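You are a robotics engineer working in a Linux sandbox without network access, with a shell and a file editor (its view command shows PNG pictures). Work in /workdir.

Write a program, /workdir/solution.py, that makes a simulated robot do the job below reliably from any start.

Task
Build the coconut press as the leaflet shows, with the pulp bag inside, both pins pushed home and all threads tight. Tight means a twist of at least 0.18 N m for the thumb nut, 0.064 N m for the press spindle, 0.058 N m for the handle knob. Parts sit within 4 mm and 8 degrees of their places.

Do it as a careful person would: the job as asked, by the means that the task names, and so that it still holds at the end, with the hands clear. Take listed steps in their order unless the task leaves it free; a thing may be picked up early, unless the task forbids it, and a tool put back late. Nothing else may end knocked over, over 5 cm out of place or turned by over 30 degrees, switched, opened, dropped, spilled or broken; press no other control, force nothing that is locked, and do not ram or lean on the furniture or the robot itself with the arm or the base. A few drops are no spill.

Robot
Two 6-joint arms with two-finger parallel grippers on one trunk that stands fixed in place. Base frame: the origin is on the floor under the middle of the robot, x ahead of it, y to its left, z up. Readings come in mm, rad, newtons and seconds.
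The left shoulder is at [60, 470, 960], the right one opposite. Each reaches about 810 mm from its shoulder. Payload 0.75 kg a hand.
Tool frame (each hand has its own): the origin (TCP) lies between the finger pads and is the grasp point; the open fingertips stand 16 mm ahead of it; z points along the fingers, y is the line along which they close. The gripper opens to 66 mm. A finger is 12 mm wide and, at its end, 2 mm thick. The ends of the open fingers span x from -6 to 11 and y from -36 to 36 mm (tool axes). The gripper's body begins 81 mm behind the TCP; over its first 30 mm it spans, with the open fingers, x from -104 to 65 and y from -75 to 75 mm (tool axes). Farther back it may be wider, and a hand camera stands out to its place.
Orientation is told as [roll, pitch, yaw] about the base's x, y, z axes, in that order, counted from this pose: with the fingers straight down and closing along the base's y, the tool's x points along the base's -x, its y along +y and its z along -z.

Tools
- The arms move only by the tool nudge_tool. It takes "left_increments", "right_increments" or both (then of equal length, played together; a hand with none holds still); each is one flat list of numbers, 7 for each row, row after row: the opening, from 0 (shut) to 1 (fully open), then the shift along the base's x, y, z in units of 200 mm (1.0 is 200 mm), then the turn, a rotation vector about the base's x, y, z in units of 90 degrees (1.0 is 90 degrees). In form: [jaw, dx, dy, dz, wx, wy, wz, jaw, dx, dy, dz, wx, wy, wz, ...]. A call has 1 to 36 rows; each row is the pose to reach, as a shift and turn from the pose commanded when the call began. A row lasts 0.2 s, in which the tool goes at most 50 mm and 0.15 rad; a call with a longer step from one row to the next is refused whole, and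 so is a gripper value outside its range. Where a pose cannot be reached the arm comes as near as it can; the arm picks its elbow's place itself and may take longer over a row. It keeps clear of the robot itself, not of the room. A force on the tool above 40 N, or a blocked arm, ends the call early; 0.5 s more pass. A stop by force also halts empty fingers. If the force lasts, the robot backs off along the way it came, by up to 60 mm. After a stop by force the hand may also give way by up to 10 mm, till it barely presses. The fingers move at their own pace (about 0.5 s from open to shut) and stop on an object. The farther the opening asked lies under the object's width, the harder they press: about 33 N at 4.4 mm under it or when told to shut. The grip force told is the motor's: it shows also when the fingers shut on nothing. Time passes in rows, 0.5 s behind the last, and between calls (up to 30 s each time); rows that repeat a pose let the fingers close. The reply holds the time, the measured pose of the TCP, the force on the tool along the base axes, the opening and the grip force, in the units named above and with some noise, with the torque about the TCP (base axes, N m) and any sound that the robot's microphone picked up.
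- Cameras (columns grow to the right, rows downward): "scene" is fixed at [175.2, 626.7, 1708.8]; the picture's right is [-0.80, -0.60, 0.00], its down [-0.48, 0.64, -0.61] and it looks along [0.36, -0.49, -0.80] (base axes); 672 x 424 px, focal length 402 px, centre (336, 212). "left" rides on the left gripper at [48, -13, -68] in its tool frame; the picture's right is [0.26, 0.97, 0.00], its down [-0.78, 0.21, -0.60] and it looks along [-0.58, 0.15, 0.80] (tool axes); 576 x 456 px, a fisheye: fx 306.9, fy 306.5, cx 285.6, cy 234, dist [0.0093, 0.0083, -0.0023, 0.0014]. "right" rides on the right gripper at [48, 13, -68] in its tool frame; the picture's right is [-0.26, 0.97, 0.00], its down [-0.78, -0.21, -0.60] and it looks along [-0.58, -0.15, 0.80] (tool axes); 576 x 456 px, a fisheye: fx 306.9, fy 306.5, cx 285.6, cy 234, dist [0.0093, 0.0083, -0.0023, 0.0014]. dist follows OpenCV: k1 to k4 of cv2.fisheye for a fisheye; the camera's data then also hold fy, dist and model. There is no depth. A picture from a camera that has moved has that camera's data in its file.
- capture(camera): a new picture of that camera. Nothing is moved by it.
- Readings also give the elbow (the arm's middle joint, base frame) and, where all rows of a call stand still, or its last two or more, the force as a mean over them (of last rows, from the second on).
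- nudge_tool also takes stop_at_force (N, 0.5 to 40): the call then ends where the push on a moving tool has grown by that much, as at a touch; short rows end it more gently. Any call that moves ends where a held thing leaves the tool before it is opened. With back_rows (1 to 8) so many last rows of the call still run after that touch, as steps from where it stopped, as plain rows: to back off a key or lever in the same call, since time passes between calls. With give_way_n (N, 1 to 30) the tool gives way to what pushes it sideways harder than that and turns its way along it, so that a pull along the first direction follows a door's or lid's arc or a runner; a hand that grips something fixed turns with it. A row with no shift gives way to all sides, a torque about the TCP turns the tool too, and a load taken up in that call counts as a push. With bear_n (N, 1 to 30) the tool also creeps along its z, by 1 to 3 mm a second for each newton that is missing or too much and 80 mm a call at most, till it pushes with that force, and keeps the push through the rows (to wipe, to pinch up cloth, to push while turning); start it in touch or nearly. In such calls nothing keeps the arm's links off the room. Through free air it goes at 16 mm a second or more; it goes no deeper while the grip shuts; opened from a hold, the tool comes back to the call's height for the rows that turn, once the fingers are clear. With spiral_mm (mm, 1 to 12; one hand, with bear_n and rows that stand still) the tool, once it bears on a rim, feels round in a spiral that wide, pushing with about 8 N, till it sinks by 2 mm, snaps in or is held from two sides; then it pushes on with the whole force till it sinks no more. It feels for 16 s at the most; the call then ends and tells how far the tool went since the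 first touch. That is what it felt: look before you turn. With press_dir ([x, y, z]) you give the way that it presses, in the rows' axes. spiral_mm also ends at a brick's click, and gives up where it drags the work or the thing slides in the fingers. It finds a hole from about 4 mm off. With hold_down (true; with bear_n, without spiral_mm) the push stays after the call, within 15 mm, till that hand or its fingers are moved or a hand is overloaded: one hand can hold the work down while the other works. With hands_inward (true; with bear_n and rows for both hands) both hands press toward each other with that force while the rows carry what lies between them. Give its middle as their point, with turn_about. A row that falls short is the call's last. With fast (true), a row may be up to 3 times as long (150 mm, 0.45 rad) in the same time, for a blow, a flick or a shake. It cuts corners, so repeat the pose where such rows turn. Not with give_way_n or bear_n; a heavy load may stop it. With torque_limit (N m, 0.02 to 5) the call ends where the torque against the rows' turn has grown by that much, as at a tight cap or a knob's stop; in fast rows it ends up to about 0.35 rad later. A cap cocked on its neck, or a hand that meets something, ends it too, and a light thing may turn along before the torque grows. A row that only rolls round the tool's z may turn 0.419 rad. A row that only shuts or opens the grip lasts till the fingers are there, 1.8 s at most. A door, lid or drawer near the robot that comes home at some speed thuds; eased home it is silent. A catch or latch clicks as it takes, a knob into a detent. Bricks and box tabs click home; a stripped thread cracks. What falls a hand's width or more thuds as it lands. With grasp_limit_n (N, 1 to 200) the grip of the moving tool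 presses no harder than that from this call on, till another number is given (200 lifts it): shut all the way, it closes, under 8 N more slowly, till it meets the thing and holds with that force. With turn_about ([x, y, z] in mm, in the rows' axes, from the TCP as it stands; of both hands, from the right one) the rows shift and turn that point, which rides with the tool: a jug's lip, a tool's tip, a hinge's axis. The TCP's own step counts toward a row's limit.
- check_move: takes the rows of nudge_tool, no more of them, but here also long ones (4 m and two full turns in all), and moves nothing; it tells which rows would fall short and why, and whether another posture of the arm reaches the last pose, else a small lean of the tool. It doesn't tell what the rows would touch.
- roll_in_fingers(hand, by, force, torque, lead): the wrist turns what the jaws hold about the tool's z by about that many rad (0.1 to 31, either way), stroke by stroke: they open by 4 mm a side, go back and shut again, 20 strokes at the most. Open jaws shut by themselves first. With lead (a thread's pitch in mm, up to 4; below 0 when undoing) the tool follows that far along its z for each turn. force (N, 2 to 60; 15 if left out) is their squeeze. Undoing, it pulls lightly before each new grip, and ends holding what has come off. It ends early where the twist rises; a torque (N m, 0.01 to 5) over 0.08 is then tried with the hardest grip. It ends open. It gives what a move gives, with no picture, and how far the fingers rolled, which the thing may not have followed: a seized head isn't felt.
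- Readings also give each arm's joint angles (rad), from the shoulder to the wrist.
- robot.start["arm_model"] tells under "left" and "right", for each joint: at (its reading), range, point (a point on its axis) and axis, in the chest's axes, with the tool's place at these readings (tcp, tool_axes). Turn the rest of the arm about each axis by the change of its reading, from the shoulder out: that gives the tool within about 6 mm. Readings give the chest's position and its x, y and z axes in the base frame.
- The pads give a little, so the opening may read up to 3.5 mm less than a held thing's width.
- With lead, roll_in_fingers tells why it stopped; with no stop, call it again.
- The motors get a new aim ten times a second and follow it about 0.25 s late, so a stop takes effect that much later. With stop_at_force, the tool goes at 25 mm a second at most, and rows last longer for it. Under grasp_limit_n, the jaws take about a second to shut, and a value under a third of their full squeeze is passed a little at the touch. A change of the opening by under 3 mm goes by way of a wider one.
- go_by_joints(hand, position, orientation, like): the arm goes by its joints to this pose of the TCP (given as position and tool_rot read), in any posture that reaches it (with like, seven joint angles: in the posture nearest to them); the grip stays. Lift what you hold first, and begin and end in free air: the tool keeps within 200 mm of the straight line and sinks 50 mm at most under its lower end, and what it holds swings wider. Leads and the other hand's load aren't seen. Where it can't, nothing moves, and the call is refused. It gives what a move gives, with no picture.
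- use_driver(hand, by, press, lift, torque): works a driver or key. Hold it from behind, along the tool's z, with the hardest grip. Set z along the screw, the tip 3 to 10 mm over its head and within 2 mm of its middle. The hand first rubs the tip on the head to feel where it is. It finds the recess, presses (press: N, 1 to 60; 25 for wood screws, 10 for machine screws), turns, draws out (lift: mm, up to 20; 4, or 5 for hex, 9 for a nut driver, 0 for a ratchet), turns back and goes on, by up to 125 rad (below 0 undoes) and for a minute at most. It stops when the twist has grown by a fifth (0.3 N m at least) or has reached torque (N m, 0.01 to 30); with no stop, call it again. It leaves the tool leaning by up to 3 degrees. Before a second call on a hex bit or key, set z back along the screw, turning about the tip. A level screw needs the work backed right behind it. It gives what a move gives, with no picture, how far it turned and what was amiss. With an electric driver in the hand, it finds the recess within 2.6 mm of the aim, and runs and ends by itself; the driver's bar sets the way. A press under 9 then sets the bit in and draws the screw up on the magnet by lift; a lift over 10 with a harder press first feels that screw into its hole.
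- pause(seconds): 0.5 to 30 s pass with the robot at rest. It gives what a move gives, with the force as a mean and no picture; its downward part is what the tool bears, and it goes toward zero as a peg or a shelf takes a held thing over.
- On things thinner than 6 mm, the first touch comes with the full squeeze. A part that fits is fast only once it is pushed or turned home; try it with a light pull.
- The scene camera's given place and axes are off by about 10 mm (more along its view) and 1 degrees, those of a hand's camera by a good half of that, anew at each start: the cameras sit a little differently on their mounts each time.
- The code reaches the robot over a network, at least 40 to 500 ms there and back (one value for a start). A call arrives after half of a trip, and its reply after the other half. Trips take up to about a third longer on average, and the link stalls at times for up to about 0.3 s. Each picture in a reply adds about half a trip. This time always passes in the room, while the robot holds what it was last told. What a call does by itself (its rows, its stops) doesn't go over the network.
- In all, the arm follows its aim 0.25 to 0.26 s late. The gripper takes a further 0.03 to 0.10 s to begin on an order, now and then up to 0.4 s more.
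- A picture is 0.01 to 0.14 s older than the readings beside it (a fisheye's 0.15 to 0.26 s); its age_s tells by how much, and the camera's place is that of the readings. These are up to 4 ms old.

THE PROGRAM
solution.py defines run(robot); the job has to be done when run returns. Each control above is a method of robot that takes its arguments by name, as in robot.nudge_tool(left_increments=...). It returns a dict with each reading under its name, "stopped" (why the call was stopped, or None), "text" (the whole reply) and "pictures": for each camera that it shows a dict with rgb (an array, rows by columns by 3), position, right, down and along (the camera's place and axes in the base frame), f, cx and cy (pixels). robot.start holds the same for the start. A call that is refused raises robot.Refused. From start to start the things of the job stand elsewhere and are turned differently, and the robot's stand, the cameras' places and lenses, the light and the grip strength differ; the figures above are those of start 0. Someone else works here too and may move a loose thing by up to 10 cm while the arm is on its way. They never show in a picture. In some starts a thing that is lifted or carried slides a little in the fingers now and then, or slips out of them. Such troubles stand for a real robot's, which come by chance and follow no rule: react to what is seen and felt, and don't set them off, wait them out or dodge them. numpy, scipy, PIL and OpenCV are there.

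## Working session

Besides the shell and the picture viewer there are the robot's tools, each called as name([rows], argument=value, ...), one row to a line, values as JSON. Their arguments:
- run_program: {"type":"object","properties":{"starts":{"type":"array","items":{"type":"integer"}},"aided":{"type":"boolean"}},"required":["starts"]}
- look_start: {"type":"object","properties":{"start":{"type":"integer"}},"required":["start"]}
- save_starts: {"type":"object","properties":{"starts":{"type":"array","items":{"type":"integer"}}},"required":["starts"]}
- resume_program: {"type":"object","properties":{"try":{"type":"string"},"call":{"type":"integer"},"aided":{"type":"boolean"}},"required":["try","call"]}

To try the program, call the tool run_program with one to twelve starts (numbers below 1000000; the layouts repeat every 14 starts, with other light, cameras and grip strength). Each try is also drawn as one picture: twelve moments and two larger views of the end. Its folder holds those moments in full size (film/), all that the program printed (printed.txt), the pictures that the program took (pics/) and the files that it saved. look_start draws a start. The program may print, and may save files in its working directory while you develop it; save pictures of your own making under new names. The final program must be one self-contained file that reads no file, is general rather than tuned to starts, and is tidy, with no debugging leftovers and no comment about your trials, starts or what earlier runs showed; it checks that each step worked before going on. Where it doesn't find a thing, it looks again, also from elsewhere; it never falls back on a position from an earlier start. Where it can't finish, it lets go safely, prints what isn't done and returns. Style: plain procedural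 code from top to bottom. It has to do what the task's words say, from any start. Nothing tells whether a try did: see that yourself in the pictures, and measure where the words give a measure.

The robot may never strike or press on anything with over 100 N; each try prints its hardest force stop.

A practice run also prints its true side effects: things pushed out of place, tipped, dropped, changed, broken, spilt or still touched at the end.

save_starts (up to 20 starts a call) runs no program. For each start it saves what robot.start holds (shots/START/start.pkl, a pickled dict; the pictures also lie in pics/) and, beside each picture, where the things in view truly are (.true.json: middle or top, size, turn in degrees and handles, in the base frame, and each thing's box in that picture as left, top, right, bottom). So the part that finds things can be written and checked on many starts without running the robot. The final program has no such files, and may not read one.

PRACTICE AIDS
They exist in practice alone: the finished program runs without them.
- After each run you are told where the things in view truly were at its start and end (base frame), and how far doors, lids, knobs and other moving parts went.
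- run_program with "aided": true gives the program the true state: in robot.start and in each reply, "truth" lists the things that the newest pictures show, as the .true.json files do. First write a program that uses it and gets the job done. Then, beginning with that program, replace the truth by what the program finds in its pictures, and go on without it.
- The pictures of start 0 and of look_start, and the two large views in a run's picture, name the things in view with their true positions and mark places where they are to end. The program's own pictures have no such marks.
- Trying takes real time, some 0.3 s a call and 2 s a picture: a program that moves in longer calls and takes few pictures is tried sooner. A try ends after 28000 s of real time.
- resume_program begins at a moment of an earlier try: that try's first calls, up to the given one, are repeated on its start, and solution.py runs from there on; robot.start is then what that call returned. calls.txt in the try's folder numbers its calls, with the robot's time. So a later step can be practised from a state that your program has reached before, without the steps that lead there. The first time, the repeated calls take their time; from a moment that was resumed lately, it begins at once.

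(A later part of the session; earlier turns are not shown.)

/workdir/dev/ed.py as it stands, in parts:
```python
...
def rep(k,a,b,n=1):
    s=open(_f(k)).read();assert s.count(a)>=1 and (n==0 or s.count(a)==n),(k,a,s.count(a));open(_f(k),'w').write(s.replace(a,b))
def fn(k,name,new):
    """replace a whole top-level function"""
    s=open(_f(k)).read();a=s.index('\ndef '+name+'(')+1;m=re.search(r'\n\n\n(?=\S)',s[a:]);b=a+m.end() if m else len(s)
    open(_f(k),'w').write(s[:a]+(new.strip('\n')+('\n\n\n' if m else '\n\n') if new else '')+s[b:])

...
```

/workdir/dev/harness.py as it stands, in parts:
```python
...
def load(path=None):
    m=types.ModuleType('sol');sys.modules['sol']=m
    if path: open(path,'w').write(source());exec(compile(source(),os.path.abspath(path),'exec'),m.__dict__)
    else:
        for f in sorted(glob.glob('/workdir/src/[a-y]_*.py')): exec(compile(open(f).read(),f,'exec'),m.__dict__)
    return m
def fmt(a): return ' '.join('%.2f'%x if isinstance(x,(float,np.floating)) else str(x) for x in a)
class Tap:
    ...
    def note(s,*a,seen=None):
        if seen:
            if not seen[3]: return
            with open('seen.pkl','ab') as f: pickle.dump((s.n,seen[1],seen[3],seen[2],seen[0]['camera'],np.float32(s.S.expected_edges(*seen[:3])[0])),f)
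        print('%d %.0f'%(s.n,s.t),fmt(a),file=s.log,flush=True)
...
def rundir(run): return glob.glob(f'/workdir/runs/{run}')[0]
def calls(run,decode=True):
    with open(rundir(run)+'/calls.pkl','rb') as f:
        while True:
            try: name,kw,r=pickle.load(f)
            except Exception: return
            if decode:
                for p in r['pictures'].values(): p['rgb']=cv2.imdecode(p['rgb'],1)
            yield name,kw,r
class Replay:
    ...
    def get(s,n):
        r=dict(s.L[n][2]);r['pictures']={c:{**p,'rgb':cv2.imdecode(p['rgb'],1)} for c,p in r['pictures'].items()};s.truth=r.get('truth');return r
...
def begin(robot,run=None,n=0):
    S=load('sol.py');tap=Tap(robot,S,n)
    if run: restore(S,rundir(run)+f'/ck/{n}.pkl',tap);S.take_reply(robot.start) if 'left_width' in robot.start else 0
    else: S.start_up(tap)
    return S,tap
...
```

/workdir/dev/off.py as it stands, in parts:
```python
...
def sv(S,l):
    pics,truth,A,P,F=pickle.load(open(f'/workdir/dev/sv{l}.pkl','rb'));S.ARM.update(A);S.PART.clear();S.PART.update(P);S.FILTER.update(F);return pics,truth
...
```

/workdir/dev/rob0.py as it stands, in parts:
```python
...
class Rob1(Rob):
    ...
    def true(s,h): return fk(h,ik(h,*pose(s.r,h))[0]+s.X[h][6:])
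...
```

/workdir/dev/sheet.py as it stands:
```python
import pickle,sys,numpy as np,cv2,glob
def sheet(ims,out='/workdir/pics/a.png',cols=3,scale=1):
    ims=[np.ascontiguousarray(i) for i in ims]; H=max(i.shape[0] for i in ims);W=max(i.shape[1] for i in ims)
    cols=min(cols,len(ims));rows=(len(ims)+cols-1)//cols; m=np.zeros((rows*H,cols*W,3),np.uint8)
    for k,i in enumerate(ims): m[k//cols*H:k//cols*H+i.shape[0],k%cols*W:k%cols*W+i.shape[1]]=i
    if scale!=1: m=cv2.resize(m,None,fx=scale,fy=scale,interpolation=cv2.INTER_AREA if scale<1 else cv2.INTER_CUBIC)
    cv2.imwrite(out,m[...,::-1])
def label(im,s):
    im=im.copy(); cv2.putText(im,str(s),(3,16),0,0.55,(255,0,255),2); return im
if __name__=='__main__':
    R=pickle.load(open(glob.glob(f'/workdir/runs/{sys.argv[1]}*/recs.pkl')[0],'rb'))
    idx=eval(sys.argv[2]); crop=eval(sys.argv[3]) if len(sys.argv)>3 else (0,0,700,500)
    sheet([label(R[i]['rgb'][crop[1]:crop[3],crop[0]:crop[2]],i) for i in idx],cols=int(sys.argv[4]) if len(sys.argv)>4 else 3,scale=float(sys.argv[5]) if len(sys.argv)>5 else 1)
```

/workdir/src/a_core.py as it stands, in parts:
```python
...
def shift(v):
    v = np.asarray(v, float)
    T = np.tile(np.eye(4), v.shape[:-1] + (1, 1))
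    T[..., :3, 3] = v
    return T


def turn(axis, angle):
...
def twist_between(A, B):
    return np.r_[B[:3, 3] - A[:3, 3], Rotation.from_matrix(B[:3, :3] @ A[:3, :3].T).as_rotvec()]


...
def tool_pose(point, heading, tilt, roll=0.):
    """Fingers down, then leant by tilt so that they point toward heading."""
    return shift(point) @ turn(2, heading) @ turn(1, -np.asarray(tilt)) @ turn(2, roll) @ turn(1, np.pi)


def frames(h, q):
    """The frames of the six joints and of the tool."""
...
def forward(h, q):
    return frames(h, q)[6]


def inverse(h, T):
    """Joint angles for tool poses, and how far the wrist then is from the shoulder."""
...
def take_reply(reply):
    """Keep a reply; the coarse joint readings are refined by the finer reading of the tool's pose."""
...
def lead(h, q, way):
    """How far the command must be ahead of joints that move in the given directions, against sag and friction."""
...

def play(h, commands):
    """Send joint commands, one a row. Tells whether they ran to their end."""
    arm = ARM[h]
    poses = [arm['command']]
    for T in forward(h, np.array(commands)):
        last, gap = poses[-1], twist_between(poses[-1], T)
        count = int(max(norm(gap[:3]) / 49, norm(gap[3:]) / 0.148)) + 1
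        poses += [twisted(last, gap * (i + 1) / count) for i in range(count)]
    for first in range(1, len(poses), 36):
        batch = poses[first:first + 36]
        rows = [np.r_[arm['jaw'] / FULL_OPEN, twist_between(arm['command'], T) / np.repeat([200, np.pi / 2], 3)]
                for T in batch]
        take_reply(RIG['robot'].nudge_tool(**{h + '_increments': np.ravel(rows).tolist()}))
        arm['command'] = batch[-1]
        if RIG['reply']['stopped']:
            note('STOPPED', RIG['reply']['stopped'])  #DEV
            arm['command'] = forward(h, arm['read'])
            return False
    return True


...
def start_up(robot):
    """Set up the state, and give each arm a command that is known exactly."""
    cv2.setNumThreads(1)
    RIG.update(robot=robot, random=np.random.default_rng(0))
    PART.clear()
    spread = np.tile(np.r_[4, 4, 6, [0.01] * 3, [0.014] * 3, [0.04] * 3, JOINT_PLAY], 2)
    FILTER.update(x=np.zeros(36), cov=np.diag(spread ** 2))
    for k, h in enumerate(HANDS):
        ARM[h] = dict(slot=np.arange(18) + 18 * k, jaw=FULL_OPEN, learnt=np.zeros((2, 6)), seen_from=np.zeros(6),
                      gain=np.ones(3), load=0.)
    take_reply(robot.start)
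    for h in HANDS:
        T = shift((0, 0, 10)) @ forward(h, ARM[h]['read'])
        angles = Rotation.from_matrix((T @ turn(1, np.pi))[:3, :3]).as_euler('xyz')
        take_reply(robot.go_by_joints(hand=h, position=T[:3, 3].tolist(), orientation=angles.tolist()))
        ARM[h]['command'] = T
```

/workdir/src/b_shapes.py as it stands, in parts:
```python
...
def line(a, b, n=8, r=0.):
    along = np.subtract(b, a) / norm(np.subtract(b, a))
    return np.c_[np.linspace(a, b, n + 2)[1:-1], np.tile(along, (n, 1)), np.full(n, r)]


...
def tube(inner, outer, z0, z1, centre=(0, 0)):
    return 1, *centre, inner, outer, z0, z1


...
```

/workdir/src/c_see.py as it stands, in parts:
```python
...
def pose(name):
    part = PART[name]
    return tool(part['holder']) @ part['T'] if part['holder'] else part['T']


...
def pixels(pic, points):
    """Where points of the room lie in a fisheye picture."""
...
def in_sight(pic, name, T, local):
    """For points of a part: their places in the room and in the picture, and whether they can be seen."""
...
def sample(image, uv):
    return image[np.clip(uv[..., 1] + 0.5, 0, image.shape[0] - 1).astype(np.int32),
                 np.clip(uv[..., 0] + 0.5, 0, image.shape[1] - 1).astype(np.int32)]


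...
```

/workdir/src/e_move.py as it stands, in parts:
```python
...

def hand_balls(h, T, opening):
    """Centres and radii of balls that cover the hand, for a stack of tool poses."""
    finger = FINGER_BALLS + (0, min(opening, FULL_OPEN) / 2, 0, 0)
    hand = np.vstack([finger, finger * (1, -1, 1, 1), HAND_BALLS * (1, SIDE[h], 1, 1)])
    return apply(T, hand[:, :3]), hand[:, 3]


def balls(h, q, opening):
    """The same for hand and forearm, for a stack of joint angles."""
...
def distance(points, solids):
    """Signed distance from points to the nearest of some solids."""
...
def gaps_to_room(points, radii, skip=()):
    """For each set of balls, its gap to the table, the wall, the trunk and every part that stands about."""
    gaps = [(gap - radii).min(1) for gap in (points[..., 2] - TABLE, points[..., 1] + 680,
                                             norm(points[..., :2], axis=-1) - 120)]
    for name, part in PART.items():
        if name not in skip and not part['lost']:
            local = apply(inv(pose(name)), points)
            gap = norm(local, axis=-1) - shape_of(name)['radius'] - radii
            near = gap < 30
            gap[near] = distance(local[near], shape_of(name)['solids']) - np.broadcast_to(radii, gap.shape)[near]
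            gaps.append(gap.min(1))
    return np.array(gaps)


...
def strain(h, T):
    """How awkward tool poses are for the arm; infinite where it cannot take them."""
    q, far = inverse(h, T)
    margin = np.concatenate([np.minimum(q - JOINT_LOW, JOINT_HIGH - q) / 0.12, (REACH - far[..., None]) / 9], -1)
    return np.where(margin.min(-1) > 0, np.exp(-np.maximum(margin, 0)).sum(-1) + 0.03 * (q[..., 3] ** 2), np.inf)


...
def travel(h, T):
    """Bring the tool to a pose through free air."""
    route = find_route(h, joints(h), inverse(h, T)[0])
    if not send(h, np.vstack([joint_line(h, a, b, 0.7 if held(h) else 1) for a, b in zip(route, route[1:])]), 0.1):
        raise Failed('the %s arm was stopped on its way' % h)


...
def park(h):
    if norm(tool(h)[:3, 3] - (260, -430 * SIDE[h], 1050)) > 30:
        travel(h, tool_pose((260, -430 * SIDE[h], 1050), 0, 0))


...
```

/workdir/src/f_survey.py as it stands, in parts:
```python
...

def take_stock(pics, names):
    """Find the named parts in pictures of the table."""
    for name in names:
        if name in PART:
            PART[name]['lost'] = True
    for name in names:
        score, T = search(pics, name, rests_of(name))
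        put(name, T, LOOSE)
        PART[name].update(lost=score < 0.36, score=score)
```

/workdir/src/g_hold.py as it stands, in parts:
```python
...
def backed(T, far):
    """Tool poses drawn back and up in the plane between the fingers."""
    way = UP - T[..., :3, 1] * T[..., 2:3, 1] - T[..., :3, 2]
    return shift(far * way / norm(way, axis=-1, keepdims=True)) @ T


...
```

```bash
cd /workdir; dev/L 016 196 224; cat dev/v.py; cat dev/ed.py
```

```text
196 slide [-1.2 -0.5 16.5] 15.65
197 slide [-1. -0.9 10.5] 9.48
198 slide [-1.2 -0.8 4.7] 3.50
199 slide [-1.1 -0.8 -0.2] -2.31
204 saw base 0.75 chi 0 [-0. 0.5 0.3] [0.1 0. -0.1]
204 saw pin 1 0.81 chi 0 [-0.6 0.3 -0.2] [-0. -0.4 0.2]
204 PLACED pin 1 True [-0.1 -1.5 0.4] 0.25
204 CHECKPOINT pin 2 cpu 4.05
204 grasp pin 2 [('left', inf, 135), ('right', 5.7, 50)]
207 saw pin 2 0.80 chi 2 [1.1 -2.3 0.1] [-0. -2.9 -1.7]
210 saw pin 2 0.75 chi 0 [0.1 0.1 0.2] [-0. -0.3 -0.]
211 trim [15.5 -2.9 -67.1]
212 trim [24.1 -0.4 -90.1]
213 trim [28.8 0.6 -101.3]
214 trim [31.3 2.4 -106.9]
215 trim [31.6 5.4 -109.]
216 trim [32.4 5. -109.5]
217 trim [33.9 4. -109.6]
218 trim [34.5 3.5 -107.8]
219 trim [34.3 3. -108.3]
220 trim [34.3 4.9 -109.8]
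222 grip pin 2 0.00 16.00 [97.2 -0. -5.5]
"""v.py run calls [zoom] : pictures of those calls with the fitted edges; zoom crops round the fingertips"""
from off import *
run=sys.argv[1]+'*';want=eval(sys.argv[2]);z=float(sys.argv[3]) if len(sys.argv)>3 else 0;n0=int(open(rundir(run)+'/n0').read())
seen=[s for s in stream(rundir(run)+'/seen.pkl') if s[0] in want and s[1] not in('fingers','rack','board')];ims=[]
for n,(name,kw,r) in enumerate(calls(run,False),n0):
    if n in want and name=='capture':
        im=cv2.imdecode(r['pictures'][kw['camera']]['rgb'],1);k=z or .69;im=cv2.resize(im,None,fx=k,fy=k,interpolation=cv2.INTER_CUBIC if k>1 else cv2.INTER_AREA)
        for j,s in enumerate([s for s in seen if s[0]==n]):
            for u in s[5]: cv2.circle(im,tuple(np.int32(((u+.5)*k-.5)*8)),5,[(255,0,255),(0,90,255),(255,255,0)][j%3],-1,cv2.LINE_AA,3)
        if z: im=cv2.getRectSubPix(im,(400,330),(286*k,float(sys.argv[4] if len(sys.argv)>4 else 215)*k))
        ims.append(label(im,n))
pack(ims)
import glob,re
def _f(k): return glob.glob(f'/workdir/src/{k}_*.py')[0]
def rep(k,a,b,n=1):
    s=open(_f(k)).read();assert s.count(a)>=1 and (n==0 or s.count(a)==n),(k,a,s.count(a));open(_f(k),'w').write(s.replace(a,b))
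def fn(k,name,new):
    """replace a whole top-level function"""
    s=open(_f(k)).read();a=s.index('\ndef '+name+'(')+1;m=re.search(r'\n\n\n(?=\S)',s[a:]);b=a+m.end() if m else len(s)
    open(_f(k),'w').write(s[:a]+(new.strip('\n')+('\n\n\n' if m else '\n\n') if new else '')+s[b:])

def sh(name,new):
    s=open(_f('b')).read();a=s.index("    '%s': shape("%name);b=a+1+re.search(r"\n(    '\w+': shape|\})",s[a:]).start()
    open(_f('b'),'w').write(s[:a]+"    '%s': shape(%s),\n"%(name,new)+s[b:])
```

```bash
cd /workdir/dev; cat > /tmp/c.py <<'E'
from harness import *
np.set_printoptions(precision=2)
for n,(name,kw,r) in enumerate(calls('016*',False),87):
    if 204<=n<=213 and name!='capture':
        print(n,name,len(kw.get('right_increments',[]))//7,np.array(r['right_position']),np.array(r['right_joint angles']),np.array(r['right_contact_force']),r['stopped'])
        if n==211: print(r['text'][:900])
E
PYTHONPATH=. python /tmp/c.py; python v.py 016 "(207,210)"
```

```text
Traceback (most recent call last):
  File "/tmp/c.py", line 1, in <module>
    from harness import *
  File "/workdir/dev/harness.py", line 4, in <module>
    import glob,types,pickle,time,numpy as np,cv2,traceback
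ModuleNotFoundError: No module named 'cv2'
```

View /workdir/pics/a.png

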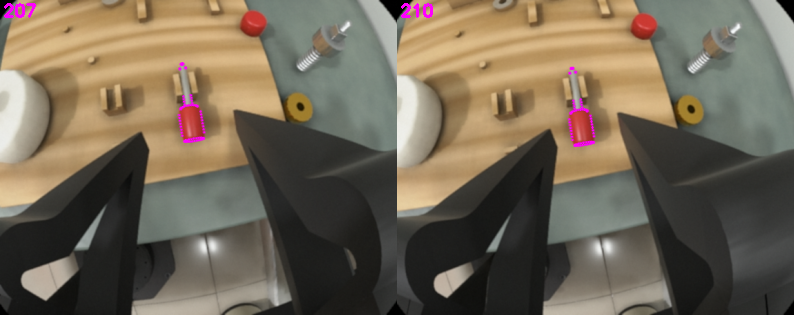

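```bash
cd /workdir/dev; cp /tmp/c.py c.py; python c.py
```

```text
205 nudge_tool 2 [445.6 -69.5 838.5] [ 0.83  0.59  0.    1.54 -0.13  0.57 -2.17] [ 0.3  1.1 -2.2] None
206 nudge_tool 18 [ 289.5 -296.7  829.7] [ 1.1   0.12  0.    2.56 -1.27  0.72 -1.06] [-2.4 -2.8  5.1] None
208 nudge_tool 2 [ 289.3 -297.2  828.4] [ 1.1   0.12  0.    2.56 -1.26  0.72 -1.07] [-4.6 -6.5  4.6] None
209 nudge_tool 10 [ 290.9 -301.2  832. ] [ 1.09  0.11  0.    2.57 -1.26  0.73 -1.07] [-1.6  0.3  6.6] None
211 nudge_tool 20 [ 293.3 -304.   830.7] [ 1.07  0.11  0.    2.57 -1.27  0.72 -1.08] [-0.9  1.2  4.3] None
t: 407.9
left_position: [264.5, 436.5, 1048.6]
left_tool_rot: [0.033, -0.03, 0.066]
left_contact_force: [0.3, 0.2, -0.5]
left_moment: [0.02, -0.01, 0.03]
left_width: 29.8
left_gripper_force: 0.1
left_joint angles: [0.201, -0.518, 0.0, 2.094, -0.04, 1.546, 0.267]
left_elbow: [-34.9, 489.0, 1249.9]
right_position: [293.3, -304.0, 830.7]
right_tool_rot: [0.296, 0.649, -2.922]
right_contact_force: [-0.9, 1.2, 4.3]
right_moment: [-0.15, -0.08, -0.13]
right_width: 28.6
right_gripper_force: 0.1
right_joint angles: [1.072, 0.11, 0.0, 2.571, -1.271, 0.717, -1.082]
right_elbow: [103.9, -389.0, 1252.0]
right hand out of reach, approached as far as the arm can: row 15 (row 15: the arm would meet the robot's body; short by 8.0 mm and 0.0 rad)
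right joints allow a turn about the tool's z of: [0.0, -1.92]
chest position: [-0.1, -0.0, 959.9]
chest axes: [[1.0, 0.0, 0.0], [0.0, 1.0, 0.0], [0.0, 0.0, 1.0]
212 nudge_tool 4 [ 288.2 -305.   855.9] [ 1.07  0.03  0.    2.49 -0.96  0.82 -1.49] [ 5.1  7.2 -6.4] None
213 nudge_tool 6 [ 286.7 -305.6  867.7] [ 1.05  0.06  0.    2.37 -0.76  0.99 -1.78] [ 5.9  7.4 -6.5] None
```

```bash
cd /workdir; cp solution.py dev/wrap_resume.py; cat > solution.py <<'E'
import sys; sys.path.insert(0,'/workdir/dev')
from harness import *
@guarded
def run(robot):
    S,tap=begin(robot);rng=np.random.default_rng(1);out=[]
    S.park('left');S.travel('right',S.tool_pose((380,-300,1000),0,0))
    h='right'
    while len(out)<900:
        T=S.tool_pose((rng.uniform(150,420),rng.uniform(-600,100),rng.uniform(755,1050)),rng.uniform(-np.pi,np.pi),rng.uniform(0,1.6),rng.uniform(-np.pi,np.pi))
        if not np.isfinite(S.strain(h,T)): continue
        q=S.inverse(h,T)[0];P,r=S.balls(h,q[None],66)
        if (P[0,:,0]-r)[:-6].min()>190: continue
        qs=np.linspace(S.inverse(h,S.ARM[h]['command'])[0],q,7)[1:]
        rows=[np.r_[1,S.twist_between(S.ARM[h]['command'],U)/np.repeat([200,np.pi/2],3)] for U in S.forward(h,qs)]
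        try: t=robot.check_move(right_increments=np.ravel(rows).tolist())['text']
        except robot.Refused as e: t='REF '+str(e)
        out.append((q,t))
    pickle.dump(out,open('probe.pkl','wb'))
E
```

```text
(no output)
```

run_program(starts=[5])

```text
start 5: the program ran to its end; ended at 49 s after 904 calls; force stops 0; side effects: none; picture: runs/017_start5/film.png
truly, at the start (base frame, mm): press base middle [461.0, 28.0, 775.0], turned -91.0 degrees; square column middle [526.0, -292.0, 839.0], turned -90.0 degrees; locking pin middle [351.0, -262.0, 766.0], turned -90.0 degrees; thick washer middle [488.0, -262.0, 753.0], turned -33.0 degrees; square column middle [526.0, -362.0, 839.0], turned -90.0 degrees; locking pin middle [351.0, -318.0, 766.0], turned -90.0 degrees; thick washer middle [490.0, -317.0, 753.0], turned 41.0 degrees; milk cup middle [288.0, 76.0, 756.0], turned -21.0 degrees; little sieve middle [395.0, 482.0, 752.0], turned 21.0 degrees; spouted pan middle [526.0, 415.0, 759.0], turned -170.0 degrees; drain dish middle [554.0, 244.0, 763.0], turned -90.0 degrees; perforated barrel middle [428.0, 238.0, 785.0], turned -90.0 degrees; pulp bag middle [372.0, -162.0, 777.0], turned -35.0 degrees; pressure disc middle [349.0, 347.0, 770.0], turned -81.0 degrees; cross bar middle [570.0, -315.0, 766.0], turned 90.0 degrees; turning handle middle [682.0, -279.0, 746.0], turned -51.0 degrees
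truly, at the end (base frame, mm): press base middle [461.0, 28.0, 775.0], turned -91.0 degrees; square column middle [526.0, -292.0, 839.0], turned -90.0 degrees; locking pin middle [351.0, -262.0, 766.0], turned -90.0 degrees; thick washer middle [488.0, -262.0, 753.0], turned -33.0 degrees; square column middle [526.0, -362.0, 839.0], turned -90.0 degrees; locking pin middle [351.0, -318.0, 766.0], turned -90.0 degrees; thick washer middle [490.0, -317.0, 753.0], turned 41.0 degrees; milk cup middle [288.0, 76.0, 756.0], turned -21.0 degrees; little sieve middle [395.0, 482.0, 752.0], turned 21.0 degrees; spouted pan middle [526.0, 415.0, 759.0], turned -170.0 degrees; drain dish middle [554.0, 244.0, 763.0], turned -90.0 degrees; perforated barrel middle [428.0, 238.0, 785.0], turned -90.0 degrees; pulp bag middle [372.0, -162.0, 777.0], turned -35.0 degrees; pressure disc middle [349.0, 347.0, 770.0], turned -81.0 degrees; cross bar middle [570.0, -315.0, 766.0], turned 90.0 degrees; turning handle middle [682.0, -279.0, 746.0], turned -51.0 degrees
```

```bash
cd /workdir/dev; cat > c.py <<'E'
from harness import *
import re,collections
D=pickle.load(open(rundir('017*')+'/probe.pkl','rb'))
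c=collections.Counter(re.sub(r'[-\d.]+','#',t)[:260] for q,t in D)
for k,v in c.most_common(7): print(v,k)
print(sum('body' in t for q,t in D), set(re.findall(r'row \d: ([a-z\' ]+)',' '.join(t for q,t in D))))
E
python c.py
```

```text
578 every row is in reach
82 right hand would fall short: row # (row #: the arm would meet the robot's body; short by # mm and # rad; no clear posture reaches the last pose from here)
63 right hand would fall short: row # (row #: the arm would meet the robot's body; short by # mm and # rad; no clear posture reaches the last pose from here; it does with the tool turned by [#, #, #] rad about the base axes)
58 right hand would fall short: row # (row #: joint # at its end (# is at the shoulder); short by # mm and # rad; another posture of the arm reaches the last pose)
40 right hand would fall short: row #, # (row #: joint # at its end (# is at the shoulder); short by # mm and # rad; another posture of the arm reaches the last pose)
35 right hand would fall short: row #, # (row #: the arm would meet the robot's body; short by # mm and # rad; no clear posture reaches the last pose from here)
9 right hand would fall short: row #, # (row #: joint # at its end (# is at the shoulder); short by # mm and # rad; no clear posture reaches the last pose from here)
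192 {"the arm can't take that pose from this posture", "the arm would meet the robot's body", 'joint ', 'the arm is stretched'}
```

View /workdir/runs/017_start5/film.png

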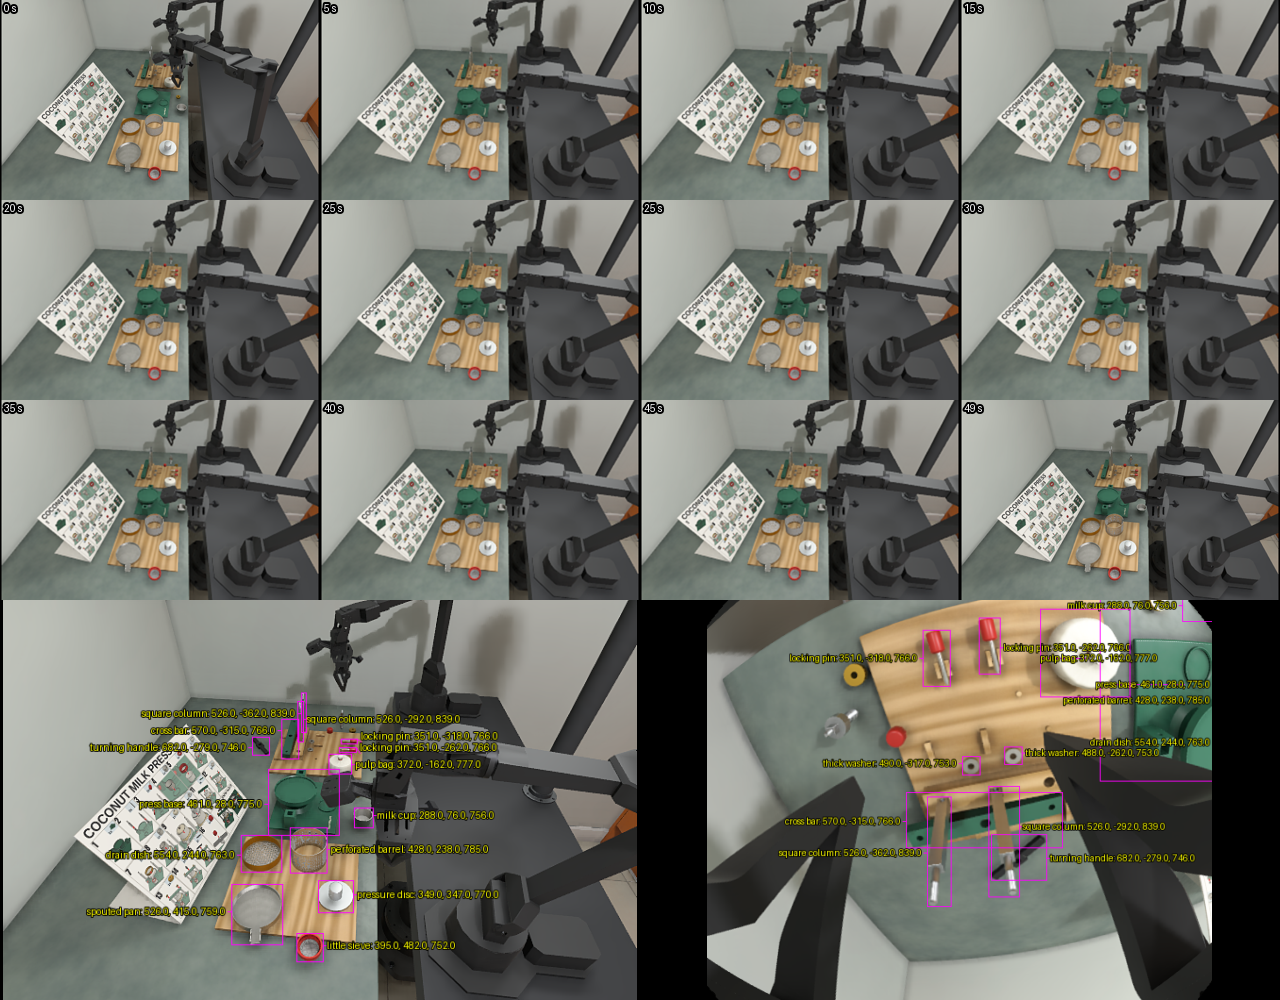

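```bash
cd /workdir/dev; cat > c.py <<'E'
from harness import *
import re,collections
S=load()
D=pickle.load(open(rundir('017*')+'/probe.pkl','rb'))
print(collections.Counter(re.findall(r'joint (\d) at',' '.join(t for q,t in D))))
np.set_printoptions(precision=2)
print([(q,t[:90]) for q,t in D if 'joint' in t and 'body' not in t][:4])
D=[(q,'body' in t) for q,t in D if 'body' in t or 'every' in t]
Q=np.array([d[0] for d in D]);y=np.array([d[1] for d in D])
P,r=S.balls('right',Q,66)
res=[]
for X in range(60,200,5):
  for Z in range(840,980,5):
    g=(S.distance(P,[S.box(300,700,0,Z,(X-300,0))])-r).min(1)
    res.append((((g<0)!=y).sum(),X,Z))
res.sort();print(res[:5]);_,X,Z=res[0]
G=S.distance(P,[S.box(300,700,0,Z,(X-300,0))])-r;g=G.min(1)
for i in np.argsort(-g*y)[:8]: print('hit',g[i].round(),G[i].argmin()-38,S.forward('right',Q[i])[:3,3].round(),S.frames('right',Q[i])[4][:3,3].round(),Q[i])
print('free',np.sort(g[~y])[:12])
E
python c.py
```

```text
Counter({'6': 114, '4': 7, '2': 2})
[(array([ 1.21,  0.23,  1.66,  0.2 ,  1.01, -2.58]), 'right hand would fall short: row 6 (row 6: joint 6 at its end (1 is at the shoulder); shor'), (array([ 0.81, -0.03,  2.2 , -0.08,  1.41, -2.8 ]), 'right hand would fall short: row 6 (row 6: joint 6 at its end (1 is at the shoulder); shor'), (array([ 1.47,  0.39,  2.08, -1.86,  1.13, -1.89]), 'right hand would fall short: row 5, 6 (row 5: joint 6 at its end (1 is at the shoulder); s'), (array([ 1.55,  0.89,  1.51, -1.55,  1.48, -2.22]), 'right hand would fall short: row 5, 6 (row 5: joint 6 at its end (1 is at the shoulder); s')]
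[(np.int64(42), 170, 845), (np.int64(43), 170, 840), (np.int64(43), 175, 840), (np.int64(44), 165, 840), (np.int64(45), 160, 840)]
hit 126.0 0 [ 177. -581. 1029.] [ 164. -385. 1067.] [ 0.68 -0.55  2.76 -1.02  1.92 -1.86]
hit 91.0 7 [ 193. -377.  987.] [ 131. -536. 1091.] [-0.75 -0.83  2.79  0.92  1.66  0.77]
hit 81.0 -38 [ 190. -380.  938.] [  91. -418. 1107.] [ 1.03 -1.08  2.81 -0.4   0.99 -2.08]
hit 74.0 -36 [ 175. -509.  952.] [ 142. -354. 1073.] [ 0.95 -0.54  2.73 -0.63  1.65  1.6 ]
hit 64.0 4 [ 180. -461.  972.] [ 259. -644.  990.] [-0.72  0.17  2.43  0.49  1.97  2.49]
hit 63.0 7 [ 164. -491.  957.] [ 108. -332. 1065.] [ 1.23 -0.49  2.74 -0.56  1.75 -0.75]
hit 48.0 -17 [ 163. -438.  920.] [ 106. -408. 1109.] [ 0.93 -0.98  2.78 -0.33  1.3   2.74]
hit 48.0 -19 [ 181. -495.  917.] [ 162. -599. 1087.] [-0.9  -0.48  2.64  0.42  1.38  0.1 ]
free [-9.1  -8.79 -8.64 -8.04 -7.05 -6.53 -5.45 -5.39 -4.81 -4.38 -3.81 -3.53]
```

```bash
cd /workdir/dev; cat > c.py <<'E'
from harness import *
S=load()
D=pickle.load(open(rundir('017*')+'/probe.pkl','rb'))
np.set_printoptions(precision=2)
D=[(q,'body' in t) for q,t in D if 'body' in t or 'every' in t]
Q=np.array([d[0] for d in D]);y=np.array([d[1] for d in D])
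P,r=S.balls('right',Q,66)
B={(X,Z):(S.distance(P,[S.box(300,700,0,Z,(X-300,0))])-r).min(1) for X in range(130,215,5) for Z in range(820,890,5)}
C={(R,Z):(S.distance(P,[S.tube(0,R,0,Z,(60,-470))])-r).min(1) for R in range(60,150,5) for Z in range(900,1100,10)}
res=sorted(((lambda m:3*(y&~m).sum()+(m&~y).sum())(np.minimum(b,c)<0),kb,kc) for kb,b in B.items() for kc,c in C.items());print(res[:6])
_,kb,kc=res[0];g=np.minimum(B[kb],C[kc]);X,Z=kb
G=S.distance(P,[S.box(300,700,0,Z,(X-300,0))])-r
for i in np.argsort(-g*y)[:12]: print('hit',B[kb][i].round(),C[kc][i].round(),G[i].argmin()-38,S.forward('right',Q[i])[:3,3].round(),S.frames('right',Q[i])[4][:3,3].round())
print('free',np.sort(g[~y])[:30:2],[int(G[i].argmin()-38) for i in np.argsort(g+1000*y)[:20]])
E
python c.py
```

```text
[(np.int64(41), (175, 835), (95, 960)), (np.int64(42), (175, 835), (95, 950)), (np.int64(42), (175, 835), (105, 910)), (np.int64(42), (175, 835), (105, 920)), (np.int64(42), (175, 835), (110, 910)), (np.int64(43), (175, 840), (95, 960))]
hit 135.0 15.0 0 [ 177. -581. 1029.] [ 164. -385. 1067.]
hit 14.0 94.0 -16 [ 203. -238.  841.] [ 258. -247. 1032.]
hit 13.0 11.0 -24 [ 222. -575.  784.] [ 219. -624.  977.]
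hit 2.0 21.0 -36 [ 170. -324.  854.] [ 169. -318. 1053.]
hit 173.0 89.0 -29 [ 316. -427.  994.] [ 232. -495. 1162.]
hit 114.0 208.0 -36 [215.  84. 961.] [ 120.   23. 1126.]
hit 202.0 227.0 -36 [ 253. -143. 1042.] [ 128. -190. 1191.]
hit 6.0 193.0 0 [240. -77. 759.] [243. -84. 958.]
hit 164.0 61.0 -9 [ 276. -340. 1021.] [ 172. -467. 1136.]
hit 22.0 48.0 -30 [ 225. -389.  816.] [ 319. -416.  990.]
hit 80.0 202.0 -17 [ 172. -143.  942.] [ 269. -124. 1116.]
hit 167.0 101.0 -17 [ 191. -277. 1032.] [ 123. -341. 1209.]
free [-30.12 -23.91 -22.23 -20.16 -19.59 -14.1  -12.79 -10.91  -9.38  -8.56  -6.42  -3.92  -2.4   -1.86  -0.29] [7, -27, -17, -35, -19, -17, -36, -17, -36, -38, 5, -36, -11, 7, -38, -13, 7, -17, 11, 5]
```

```bash
cd /workdir/dev; cat > e.py <<'E'
from ed import *
rep('e','''    gaps = [(gap - radii).min(1) for gap in (points[..., 2] - TABLE, points[..., 1] + 680,
                                             norm(points[..., :2], axis=-1) - 120)]''','''    gaps = [(gap - radii).min(1) for gap in (points[..., 2] - TABLE, points[..., 1] + 680, distance(points, TRUNK))]''')
rep('e','''

def hand_balls(''','''TRUNK = [box(181, 700, 0, 841)] + [tube(0, 108, 0, 970, SHOULDER[h][:2]) for h in HANDS]


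def hand_balls(''')
rep('a','''        if RIG['reply']['stopped']:
            note('STOPPED', RIG['reply']['stopped'])  #DEV
            arm['command'] = forward(h, arm['read'])
            return False
''','''        if RIG['reply']['stopped'] or 'out of reach' in RIG['reply']['text']:
            note('STOPPED', RIG['reply']['stopped'], [l for l in RIG['reply']['text'].split('\\n') if 'reach' in l])  #DEV
            renew_command(h)
            return False
''')
rep('a','''def play(h, commands):''','''def renew_command(h, rise=0.):
    """Rows count from the last command, which is not read back: replace it by one that is known exactly."""
    q = ARM[h]['read']
    T = shift(rise * UP) @ forward(h, q + lead(h, q, 0))
    angles = Rotation.from_matrix((T @ turn(1, np.pi))[:3, :3]).as_euler('xyz')
    try:
        take_reply(RIG['robot'].go_by_joints(hand=h, position=T[:3, 3].tolist(), orientation=angles.tolist()))
    except RIG['robot'].Refused:
        note('REFUSED renew')  #DEV
        T = forward(h, q)
    ARM[h]['command'] = T


def play(h, commands):''')
rep('a','''        T = shift((0, 0, 10)) @ forward(h, ARM[h]['read'])
        angles = Rotation.from_matrix((T @ turn(1, np.pi))[:3, :3]).as_euler('xyz')
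        take_reply(robot.go_by_joints(hand=h, position=T[:3, 3].tolist(), orientation=angles.tolist()))
        ARM[h]['command'] = T
''','''        renew_command(h, 3)
''')
rep('g',"shift(far * way / norm(way, axis=-1, keepdims=True))","shift(far * way / (norm(way, axis=-1, keepdims=True) + 1e-9))")
rep('f','''def take_stock(''','''def with_hole_found(pics, name, T):
    """A column's pose, turned by a quarter if its dark cross hole shows on the other two faces."""
    def darkness(U):
        faces = [in_sight(pic, name, U, np.array([(0, y, 25.4), (0, y, 35)])) + (pic,) for pic in pics for y in (-7.3, 7.3)]
        return sum(np.diff(np.log(sample(pic['rgb'], uv).mean(1) + 8))[0] for _, uv, seen, pic in faces if seen.all())

    note('hole', darkness(T), darkness(T @ turn(2, np.pi / 2)))  #DEV
    return max(T, T @ turn(2, np.pi / 2), key=darkness)


def take_stock(''')
rep('f','''        put(name, T, LOOSE)
        PART[name].update(lost''','''        put(name, with_hole_found(pics, name, T) if name.startswith('column') else T, LOOSE)
        PART[name].update(lost''')
E
python e.py; cat t4.py; cat par.sh; cat dry.py; ls *.pkl | head -40 | tr '\n' ' '; python - <<'E'
import json,glob
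for i in range(14):
    f=glob.glob(f'/workdir/shots/{i}/pics/*scene*.true.json')[0];d=json.load(open(f));d=d if isinstance(d,list) else d.get('things',d)
    print(i,[round(t.get('turn',t.get('turn_deg',t.get('yaw',999)))) for t in d if 'column' in str(t.get('name'))],end=';')
E
```

```text
from off import *
S=load();ims=[]
for l in eval(sys.argv[1]):
    pics,truth=sv(S,l);t0=time.time();log=[];S.note=lambda *a,**k:log.append(a)
    S.take_stock(pics,S.BY_SIZE);out=[]
    for n in S.BY_SIZE:
        f=S.shape_of(n);c=S.at(S.pose(n),(0,0,(f['solids'][:,5].min()+f['solids'][:,6].max())/2))
        d=[S.norm((c-t['centre'])) for t in truth if n.split()[0] in t['name'].split()]
        out.append('%s%d%s'%(n[:3],100*S.PART[n]['score'],'(!%d)'%min(d) if d and min(d)>19 else ''))
    print(l,*out,round(time.time()-t0))
    for p in pics: p.pop('grain',0)
    pickle.dump((S.PART,S.FILTER,log),open(f'st{l}.pkl','wb'))
#!/bin/bash
python $1 "range(7)" $2 > /tmp/o1 2>&1 & python $1 "range(7,14)" $2 > /tmp/o2 2>&1; wait; cat /tmp/o1 /tmp/o2 | sed 's/np.float64//g'
"""planner only: perfect arm, parts where the survey found them"""
from off import *
def dry(l,verbose=False):
    S=load();sv(S,l);P,F,_=pickle.load(open(f'st{l}.pkl','rb'));S.PART.update(P);S.FILTER.update(F);S.FILTER['x']*=0;log=[];S.note=lambda *a,**k:(log.append(a),verbose and print(fmt(a)))
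    S.RIG.update(random=np.random.default_rng(0),swapped=bool(S.pose('base')[1,0]<0))
    for n,p in P.items():
        p['lost']=p.get('score',1)<.3 or (n.startswith('washer') and p['score']<.36);p['built']=False
        if n.startswith('column'): p['T']=S.shift((*p['T'][:2,3],750))@S.turn(2,np.pi/2)
    for h in S.HANDS: S.ARM[h].update(read=S.inverse(h,S.tool_pose((260,-430*S.SIDE[h],1050),0,0))[0],width=66,jaw=66,load=0)
    def send(h,path,*a,**k):
        assert np.isfinite(path).all();S.ARM[h]['read']=path[-1];return True
    def jaw(h,o,f=0): S.ARM[h].update(jaw=o,width=o or sys._getframe(1).f_locals['width'])
    def slide(h,goal,*a,**k): S.glide(h,goal@S.inv(S.PART[S.held(h)]['T']))
    S.send,S.set_jaw,S.snap,S.observe,S.trim,S.slide_in=send,jaw,lambda h:dict(hand=h,tool=S.tool(h)),lambda *a,**k:True,lambda *a,**k:0,slide
    return S,log
if __name__=='__main__':
  for l in eval(sys.argv[1]):
    S,log=dry(l,len(sys.argv)>2);out=[];t0=time.time()
    for n in ['drag']*hasattr(S,'draw_base_near')+S.ORDER:
        log.clear();S.PART.get(n,{})['lost']=False
        try:
            if n=='drag': S.draw_base_near();out.append('%s%s'%(np.int32(S.pose('base')[:2,3]),[a[1] for a in log if a[0]=='clear']));continue
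            S.install(n);g=[a for a in log if a[0]=='grasp'];b=min(g[-1][2],key=lambda o:o[1]);ho=[a for a in log if a[0]=='hand over']
            out.append('%s:%s%s'%(n[:4]+n[-1:]*n[-1].isdigit(),'H%.0f'%ho[0][2] if len([a for a in log if a[0]=='grip'])>1 and ho else 'S'*(len([a for a in log if a[0]=='grip'])>1)+'%s%.0f/%d'%(b[0][0],b[1],b[2]),''))
        except Exception as e:
            out.append('\n   !%s %s\n  '%(n,short(e)[8:].replace("install","")))
            if n!='drag': S.put(n,S.seats(n)[0],S.LOOSE)
            for h in S.HANDS: S.ARM[h]['read']=S.inverse(h,S.tool_pose((260,-430*S.SIDE[h],1050),0,0))[0]
        if n[:3] in('nut','spi'): S.PART[n]['T']=S.shift((0,0,-14 if n[0]=='n' else -28))@S.PART[n]['T']
    print(l,*out,round(time.time()-t0))
cd.pkl fit13.pkl fit3.pkl fit5.pkl meas.pkl st0.pkl st1.pkl st10.pkl st11.pkl st12.pkl st13.pkl st2.pkl st3.pkl st4.pkl st5.pkl st6.pkl st7.pkl st8.pkl st9.pkl sv0.pkl sv1.pkl sv10.pkl sv11.pkl sv12.pkl sv13.pkl sv2.pkl sv3.pkl sv4.pkl sv5.pkl sv6.pkl sv7.pkl sv8.pkl sv9.pkl tr_0_left.pkl tr_0_right.pkl tr_13_left.pkl tr_13_right.pkl tr_1_left.pkl tr_1_right.pkl tr_3_left.pkl 0 [-90, -90];1 [-90, -90];2 [-90, -90];3 [-90, -90];4 [-90, -90];5 [-90, -90];6 [-90, -90];7 [-90, -90];8 [-90, -90];9 [-90, -90];10 [-90, -90];11 [-90, -90];12 [-90, -90];13 [-90, -90];
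```

```bash
cd /workdir/dev; sed -i "s/    print(l,\*out,round(time.time()-t0))/    print(l,*out,[(round(a[1],1),round(a[2],1)) for a in log if a[0]=='hole'],[round(S.yaw_of(S.pose('column '+k))*57.3) for k in '12'],round(time.time()-t0))/" t4.py; bash par.sh t4.py
```

```text
0 lea70 pan66 dis65 bar52 bar83 dis83 bag66 sie81 cup48 han86 col68 col67 pin77 pin59 nut76 nut74(!389) kno49 spi48 was89 was68 [((-1.2), (1.4)), ((-0.8), (0.9))] [179, 180] 28
1 lea70 pan67(!21) dis58 bar62 bar55 dis70 bag57 sie82 cup43 han52 col68 col64 pin71 pin68 nut88(!515) nut68 kno70 spi63 was76 was39 [((1.2), (-0.0)), ((0.5), (-0.4))] [0, 0] 29
2 lea67 pan56 dis56 bar64 bar85 dis79 bag56 sie70 cup48 han74 col68 col61 pin69 pin68 nut67 nut67 kno71 spi55 was32(!175) was32(!175) [((-0.2), (1.7)), ((0.6), (-0.2))] [180, 1] 28
3 lea91 pan63 dis60 bar65 bar74 dis75 bag59 sie80 cup61 han70 col67 col66 pin75 pin72 nut85 nut81 kno68 spi53 was75 was70 [((0.2), (-0.8)), ((1.5), (0.4))] [0, 1] 29
4 lea62 pan66 dis54 bar45 bar75 dis70 bag57 sie67 cup50 han59 col73 col59 pin76 pin74 nut72 nut66 kno62 spi59 was86 was62 [((-0.5), (1.0)), ((-0.5), (0.8))] [180, -180] 30
5 lea52 pan65(!19) dis55 bar50 bar64 dis85 bag61 sie74 cup45 han48 col58 col58 pin65 pin61 nut63 nut59 kno63 spi38 was71 was51 [((0.5), (-0.2)), ((1.4), (1.1))] [87, -3] 28
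6 lea79 pan68 dis58 bar61 bar42 dis72 bag60 sie59 cup46 han63 col65 col51 pin78 pin73 nut67 nut63 kno55 spi53 was60 was56 [((-0.2), (0.6)), ((-0.0), (0.2))] [179, 91] 29
7 lea86 pan53 dis55 bar46 bar87 dis63 bag55 sie76 cup42 han58 col63 col57 pin73 pin71 nut73 nut73 kno70 spi46 was63 was55 [((0.9), (0.4)), ((0.2), (-0.7))] [0, 0] 28
8 lea91 pan59 dis55 bar58 bar95 dis75 bag70 sie86 cup55 han67 col70 col70 pin76 pin72 nut85 nut83(!211) kno75 spi29 was87 was85 [((-0.5), (0.7)), ((-0.2), (1.2))] [-180, 180] 28
9 lea91 pan68(!28) dis60 bar57 bar80 dis68 bag58 sie84 cup50 han82 col66 col63 pin80 pin65 nut80 nut74(!419) kno72 spi53 was88 was75 [((-0.6), (1.5)), ((-1.0), (0.5))] [-179, -179] 28
10 lea64 pan60(!20) dis51 bar54 bar85 dis75 bag70 sie80 cup56 han55 col62 col62 pin71 pin69 nut76 nut80 kno69 spi60 was84 was80 [((0.4), (1.8)), ((0.9), (-0.2))] [-180, 0] 29
11 lea76 pan62(!26) dis51 bar49 bar70 dis64 bag57 sie60 cup45 han64 col65 col65 pin74 pin58 nut71(!106) nut68 kno68 spi50 was75 was64 [((-1.6), (0.8)), ((0.8), (1.0))] [180, 89] 29
12 lea83 pan61 dis58 bar61 bar89 dis65 bag66 sie76 cup49 han65 col73 col62 pin74 pin72 nut77 nut77 kno68 spi57 was69 was66 [((0.2), (1.4)), ((-0.4), (0.6))] [-179, -179] 29
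13 lea66 pan59 dis59 bar57 bar79 dis66 bag65 sie76 cup50 han57 col78 col66 pin74 pin72 nut80 nut63 kno75 spi66 was73 was25(!257) [((0.6), (0.2)), ((0.7), (-0.9))] [0, 0] 28
```

```bash
cd /workdir/dev; sed -n 1,60p off.py | grep -n "def " ; cat > c.py <<'E'
from off import *
S=load();ims=[]
for l in (3,5):
    pics,truth=sv(S,l);P,F,_=pickle.load(open(f'st{l}.pkl','rb'));S.PART.update(P)
    T=S.pose('column 1');c=S.at(T,(0,0,32))
    ps=[p for p in pics if S.sample(p['clear'],S.pixels(p,c[None]))[0]]
    ps.sort(key=lambda p:-S.norm((p['camera'][:3,3]-c)[:2])/S.norm(p['camera'][:3,3]-c)**3)
    for p in ps[:5]:
        im=cv2.resize(cv2.getRectSubPix(p['rgb'],(40,40),tuple(S.pixels(p,c[None])[0])),None,fx=5,fy=5,interpolation=cv2.INTER_CUBIC)
        ims.append(label(im,np.int32(p['camera'][:2,3]-c[:2])))
cv2.imwrite('/workdir/pics/a.png',np.vstack([np.hstack(ims[:5]),np.hstack(ims[5:])])[...,::-1])
E
python c.py
```

```text
3:def runof(l): return f'0{"09" if l<12 else "10"}_start{l+14}'
4:def survey_pics(S,l):
11:def overlay(S,pic,items,scale=2,crop=None):
17:def sv(S,l):
19:def crops(S,pics,P,n=2,half=40,scale=3):
26:def side(S,p,T,r,z0,z1,k=4,name=None):
35:def pack(ims,W=1200,out='/workdir/pics/a.png'):
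42:def seen_pics(S,run,pred):
55:def flat(S,p,T,a0,a1,b0,b1,k):
```

View /workdir/pics/a.png

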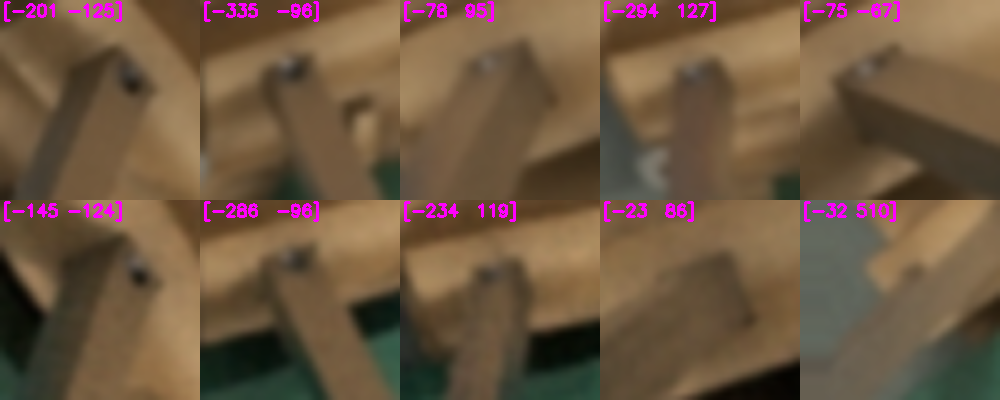

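```bash
cd /workdir/dev; cat > e.py <<'E'
from ed import *
fn('f','with_hole_found','''def with_hole_found(pics, name, T):
    """A column's pose, turned by a quarter if need be: its faces mirror the wood, but its cross hole looks grey."""
    def greyness(U):
        faces = [(pic, *in_sight(pic, name, U, line((0, y, 21), (0, y, 48), 16)[:, :3])) for pic in pics for y in (-7.3, 7.3)]
        tints = [np.log(sample(pic['rgb'], uv) + 8.) @ (-1, 0, 1) for pic, _, uv, seen in faces if seen[5:].all()]
        return sum(tint[:8].max() - tint[8:].max() for tint in tints)

    note('hole', greyness(T), greyness(T @ turn(2, np.pi / 2)))  #DEV
    return max(T, T @ turn(2, np.pi / 2), key=greyness)''')
E
python e.py; cat > c.py <<'E'
from off import *
S=load()
for l in range(14):
    pics,truth=sv(S,l);P,F,lg=pickle.load(open(f'st{l}.pkl','rb'));S.PART.update(P);S.note=lambda *a,**k:print(fmt(a[1:]),end=' | ')
    for k in '12':
        T=S.pose('column '+k)
        if abs(T[0,0])>.7: T=T@S.turn(2,np.pi/2)
        P['column '+k]['T']=S.with_hole_found(pics,'column '+k,T)
    pickle.dump((P,F,lg),open(f'st{l}.pkl','wb'))
E
python c.py
```

```text
1.72 -0.06 | 0.02 -0.40 | 1.66 0.15 | 0.39 -0.07 | 1.93 0.09 | 0.30 -0.25 | 0.22 -0.26 | 1.78 0.01 | 0.94 -0.02 | 0.61 -0.28 | 0.28 -0.58 | 0.78 -0.28 | 0.62 -0.14 | 0.48 -0.25 | 1.47 -0.02 | -0.02 -0.29 | 0.24 -0.19 | 2.27 0.10 | 2.11 -0.09 | 0.03 -0.19 | 1.37 0.09 | 0.25 -0.15 | -0.23 -0.61 | 1.58 -0.42 | 0.72 -0.34 | 0.20 -0.15 | 1.15 0.11 | 0.60 -0.14 | 
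```

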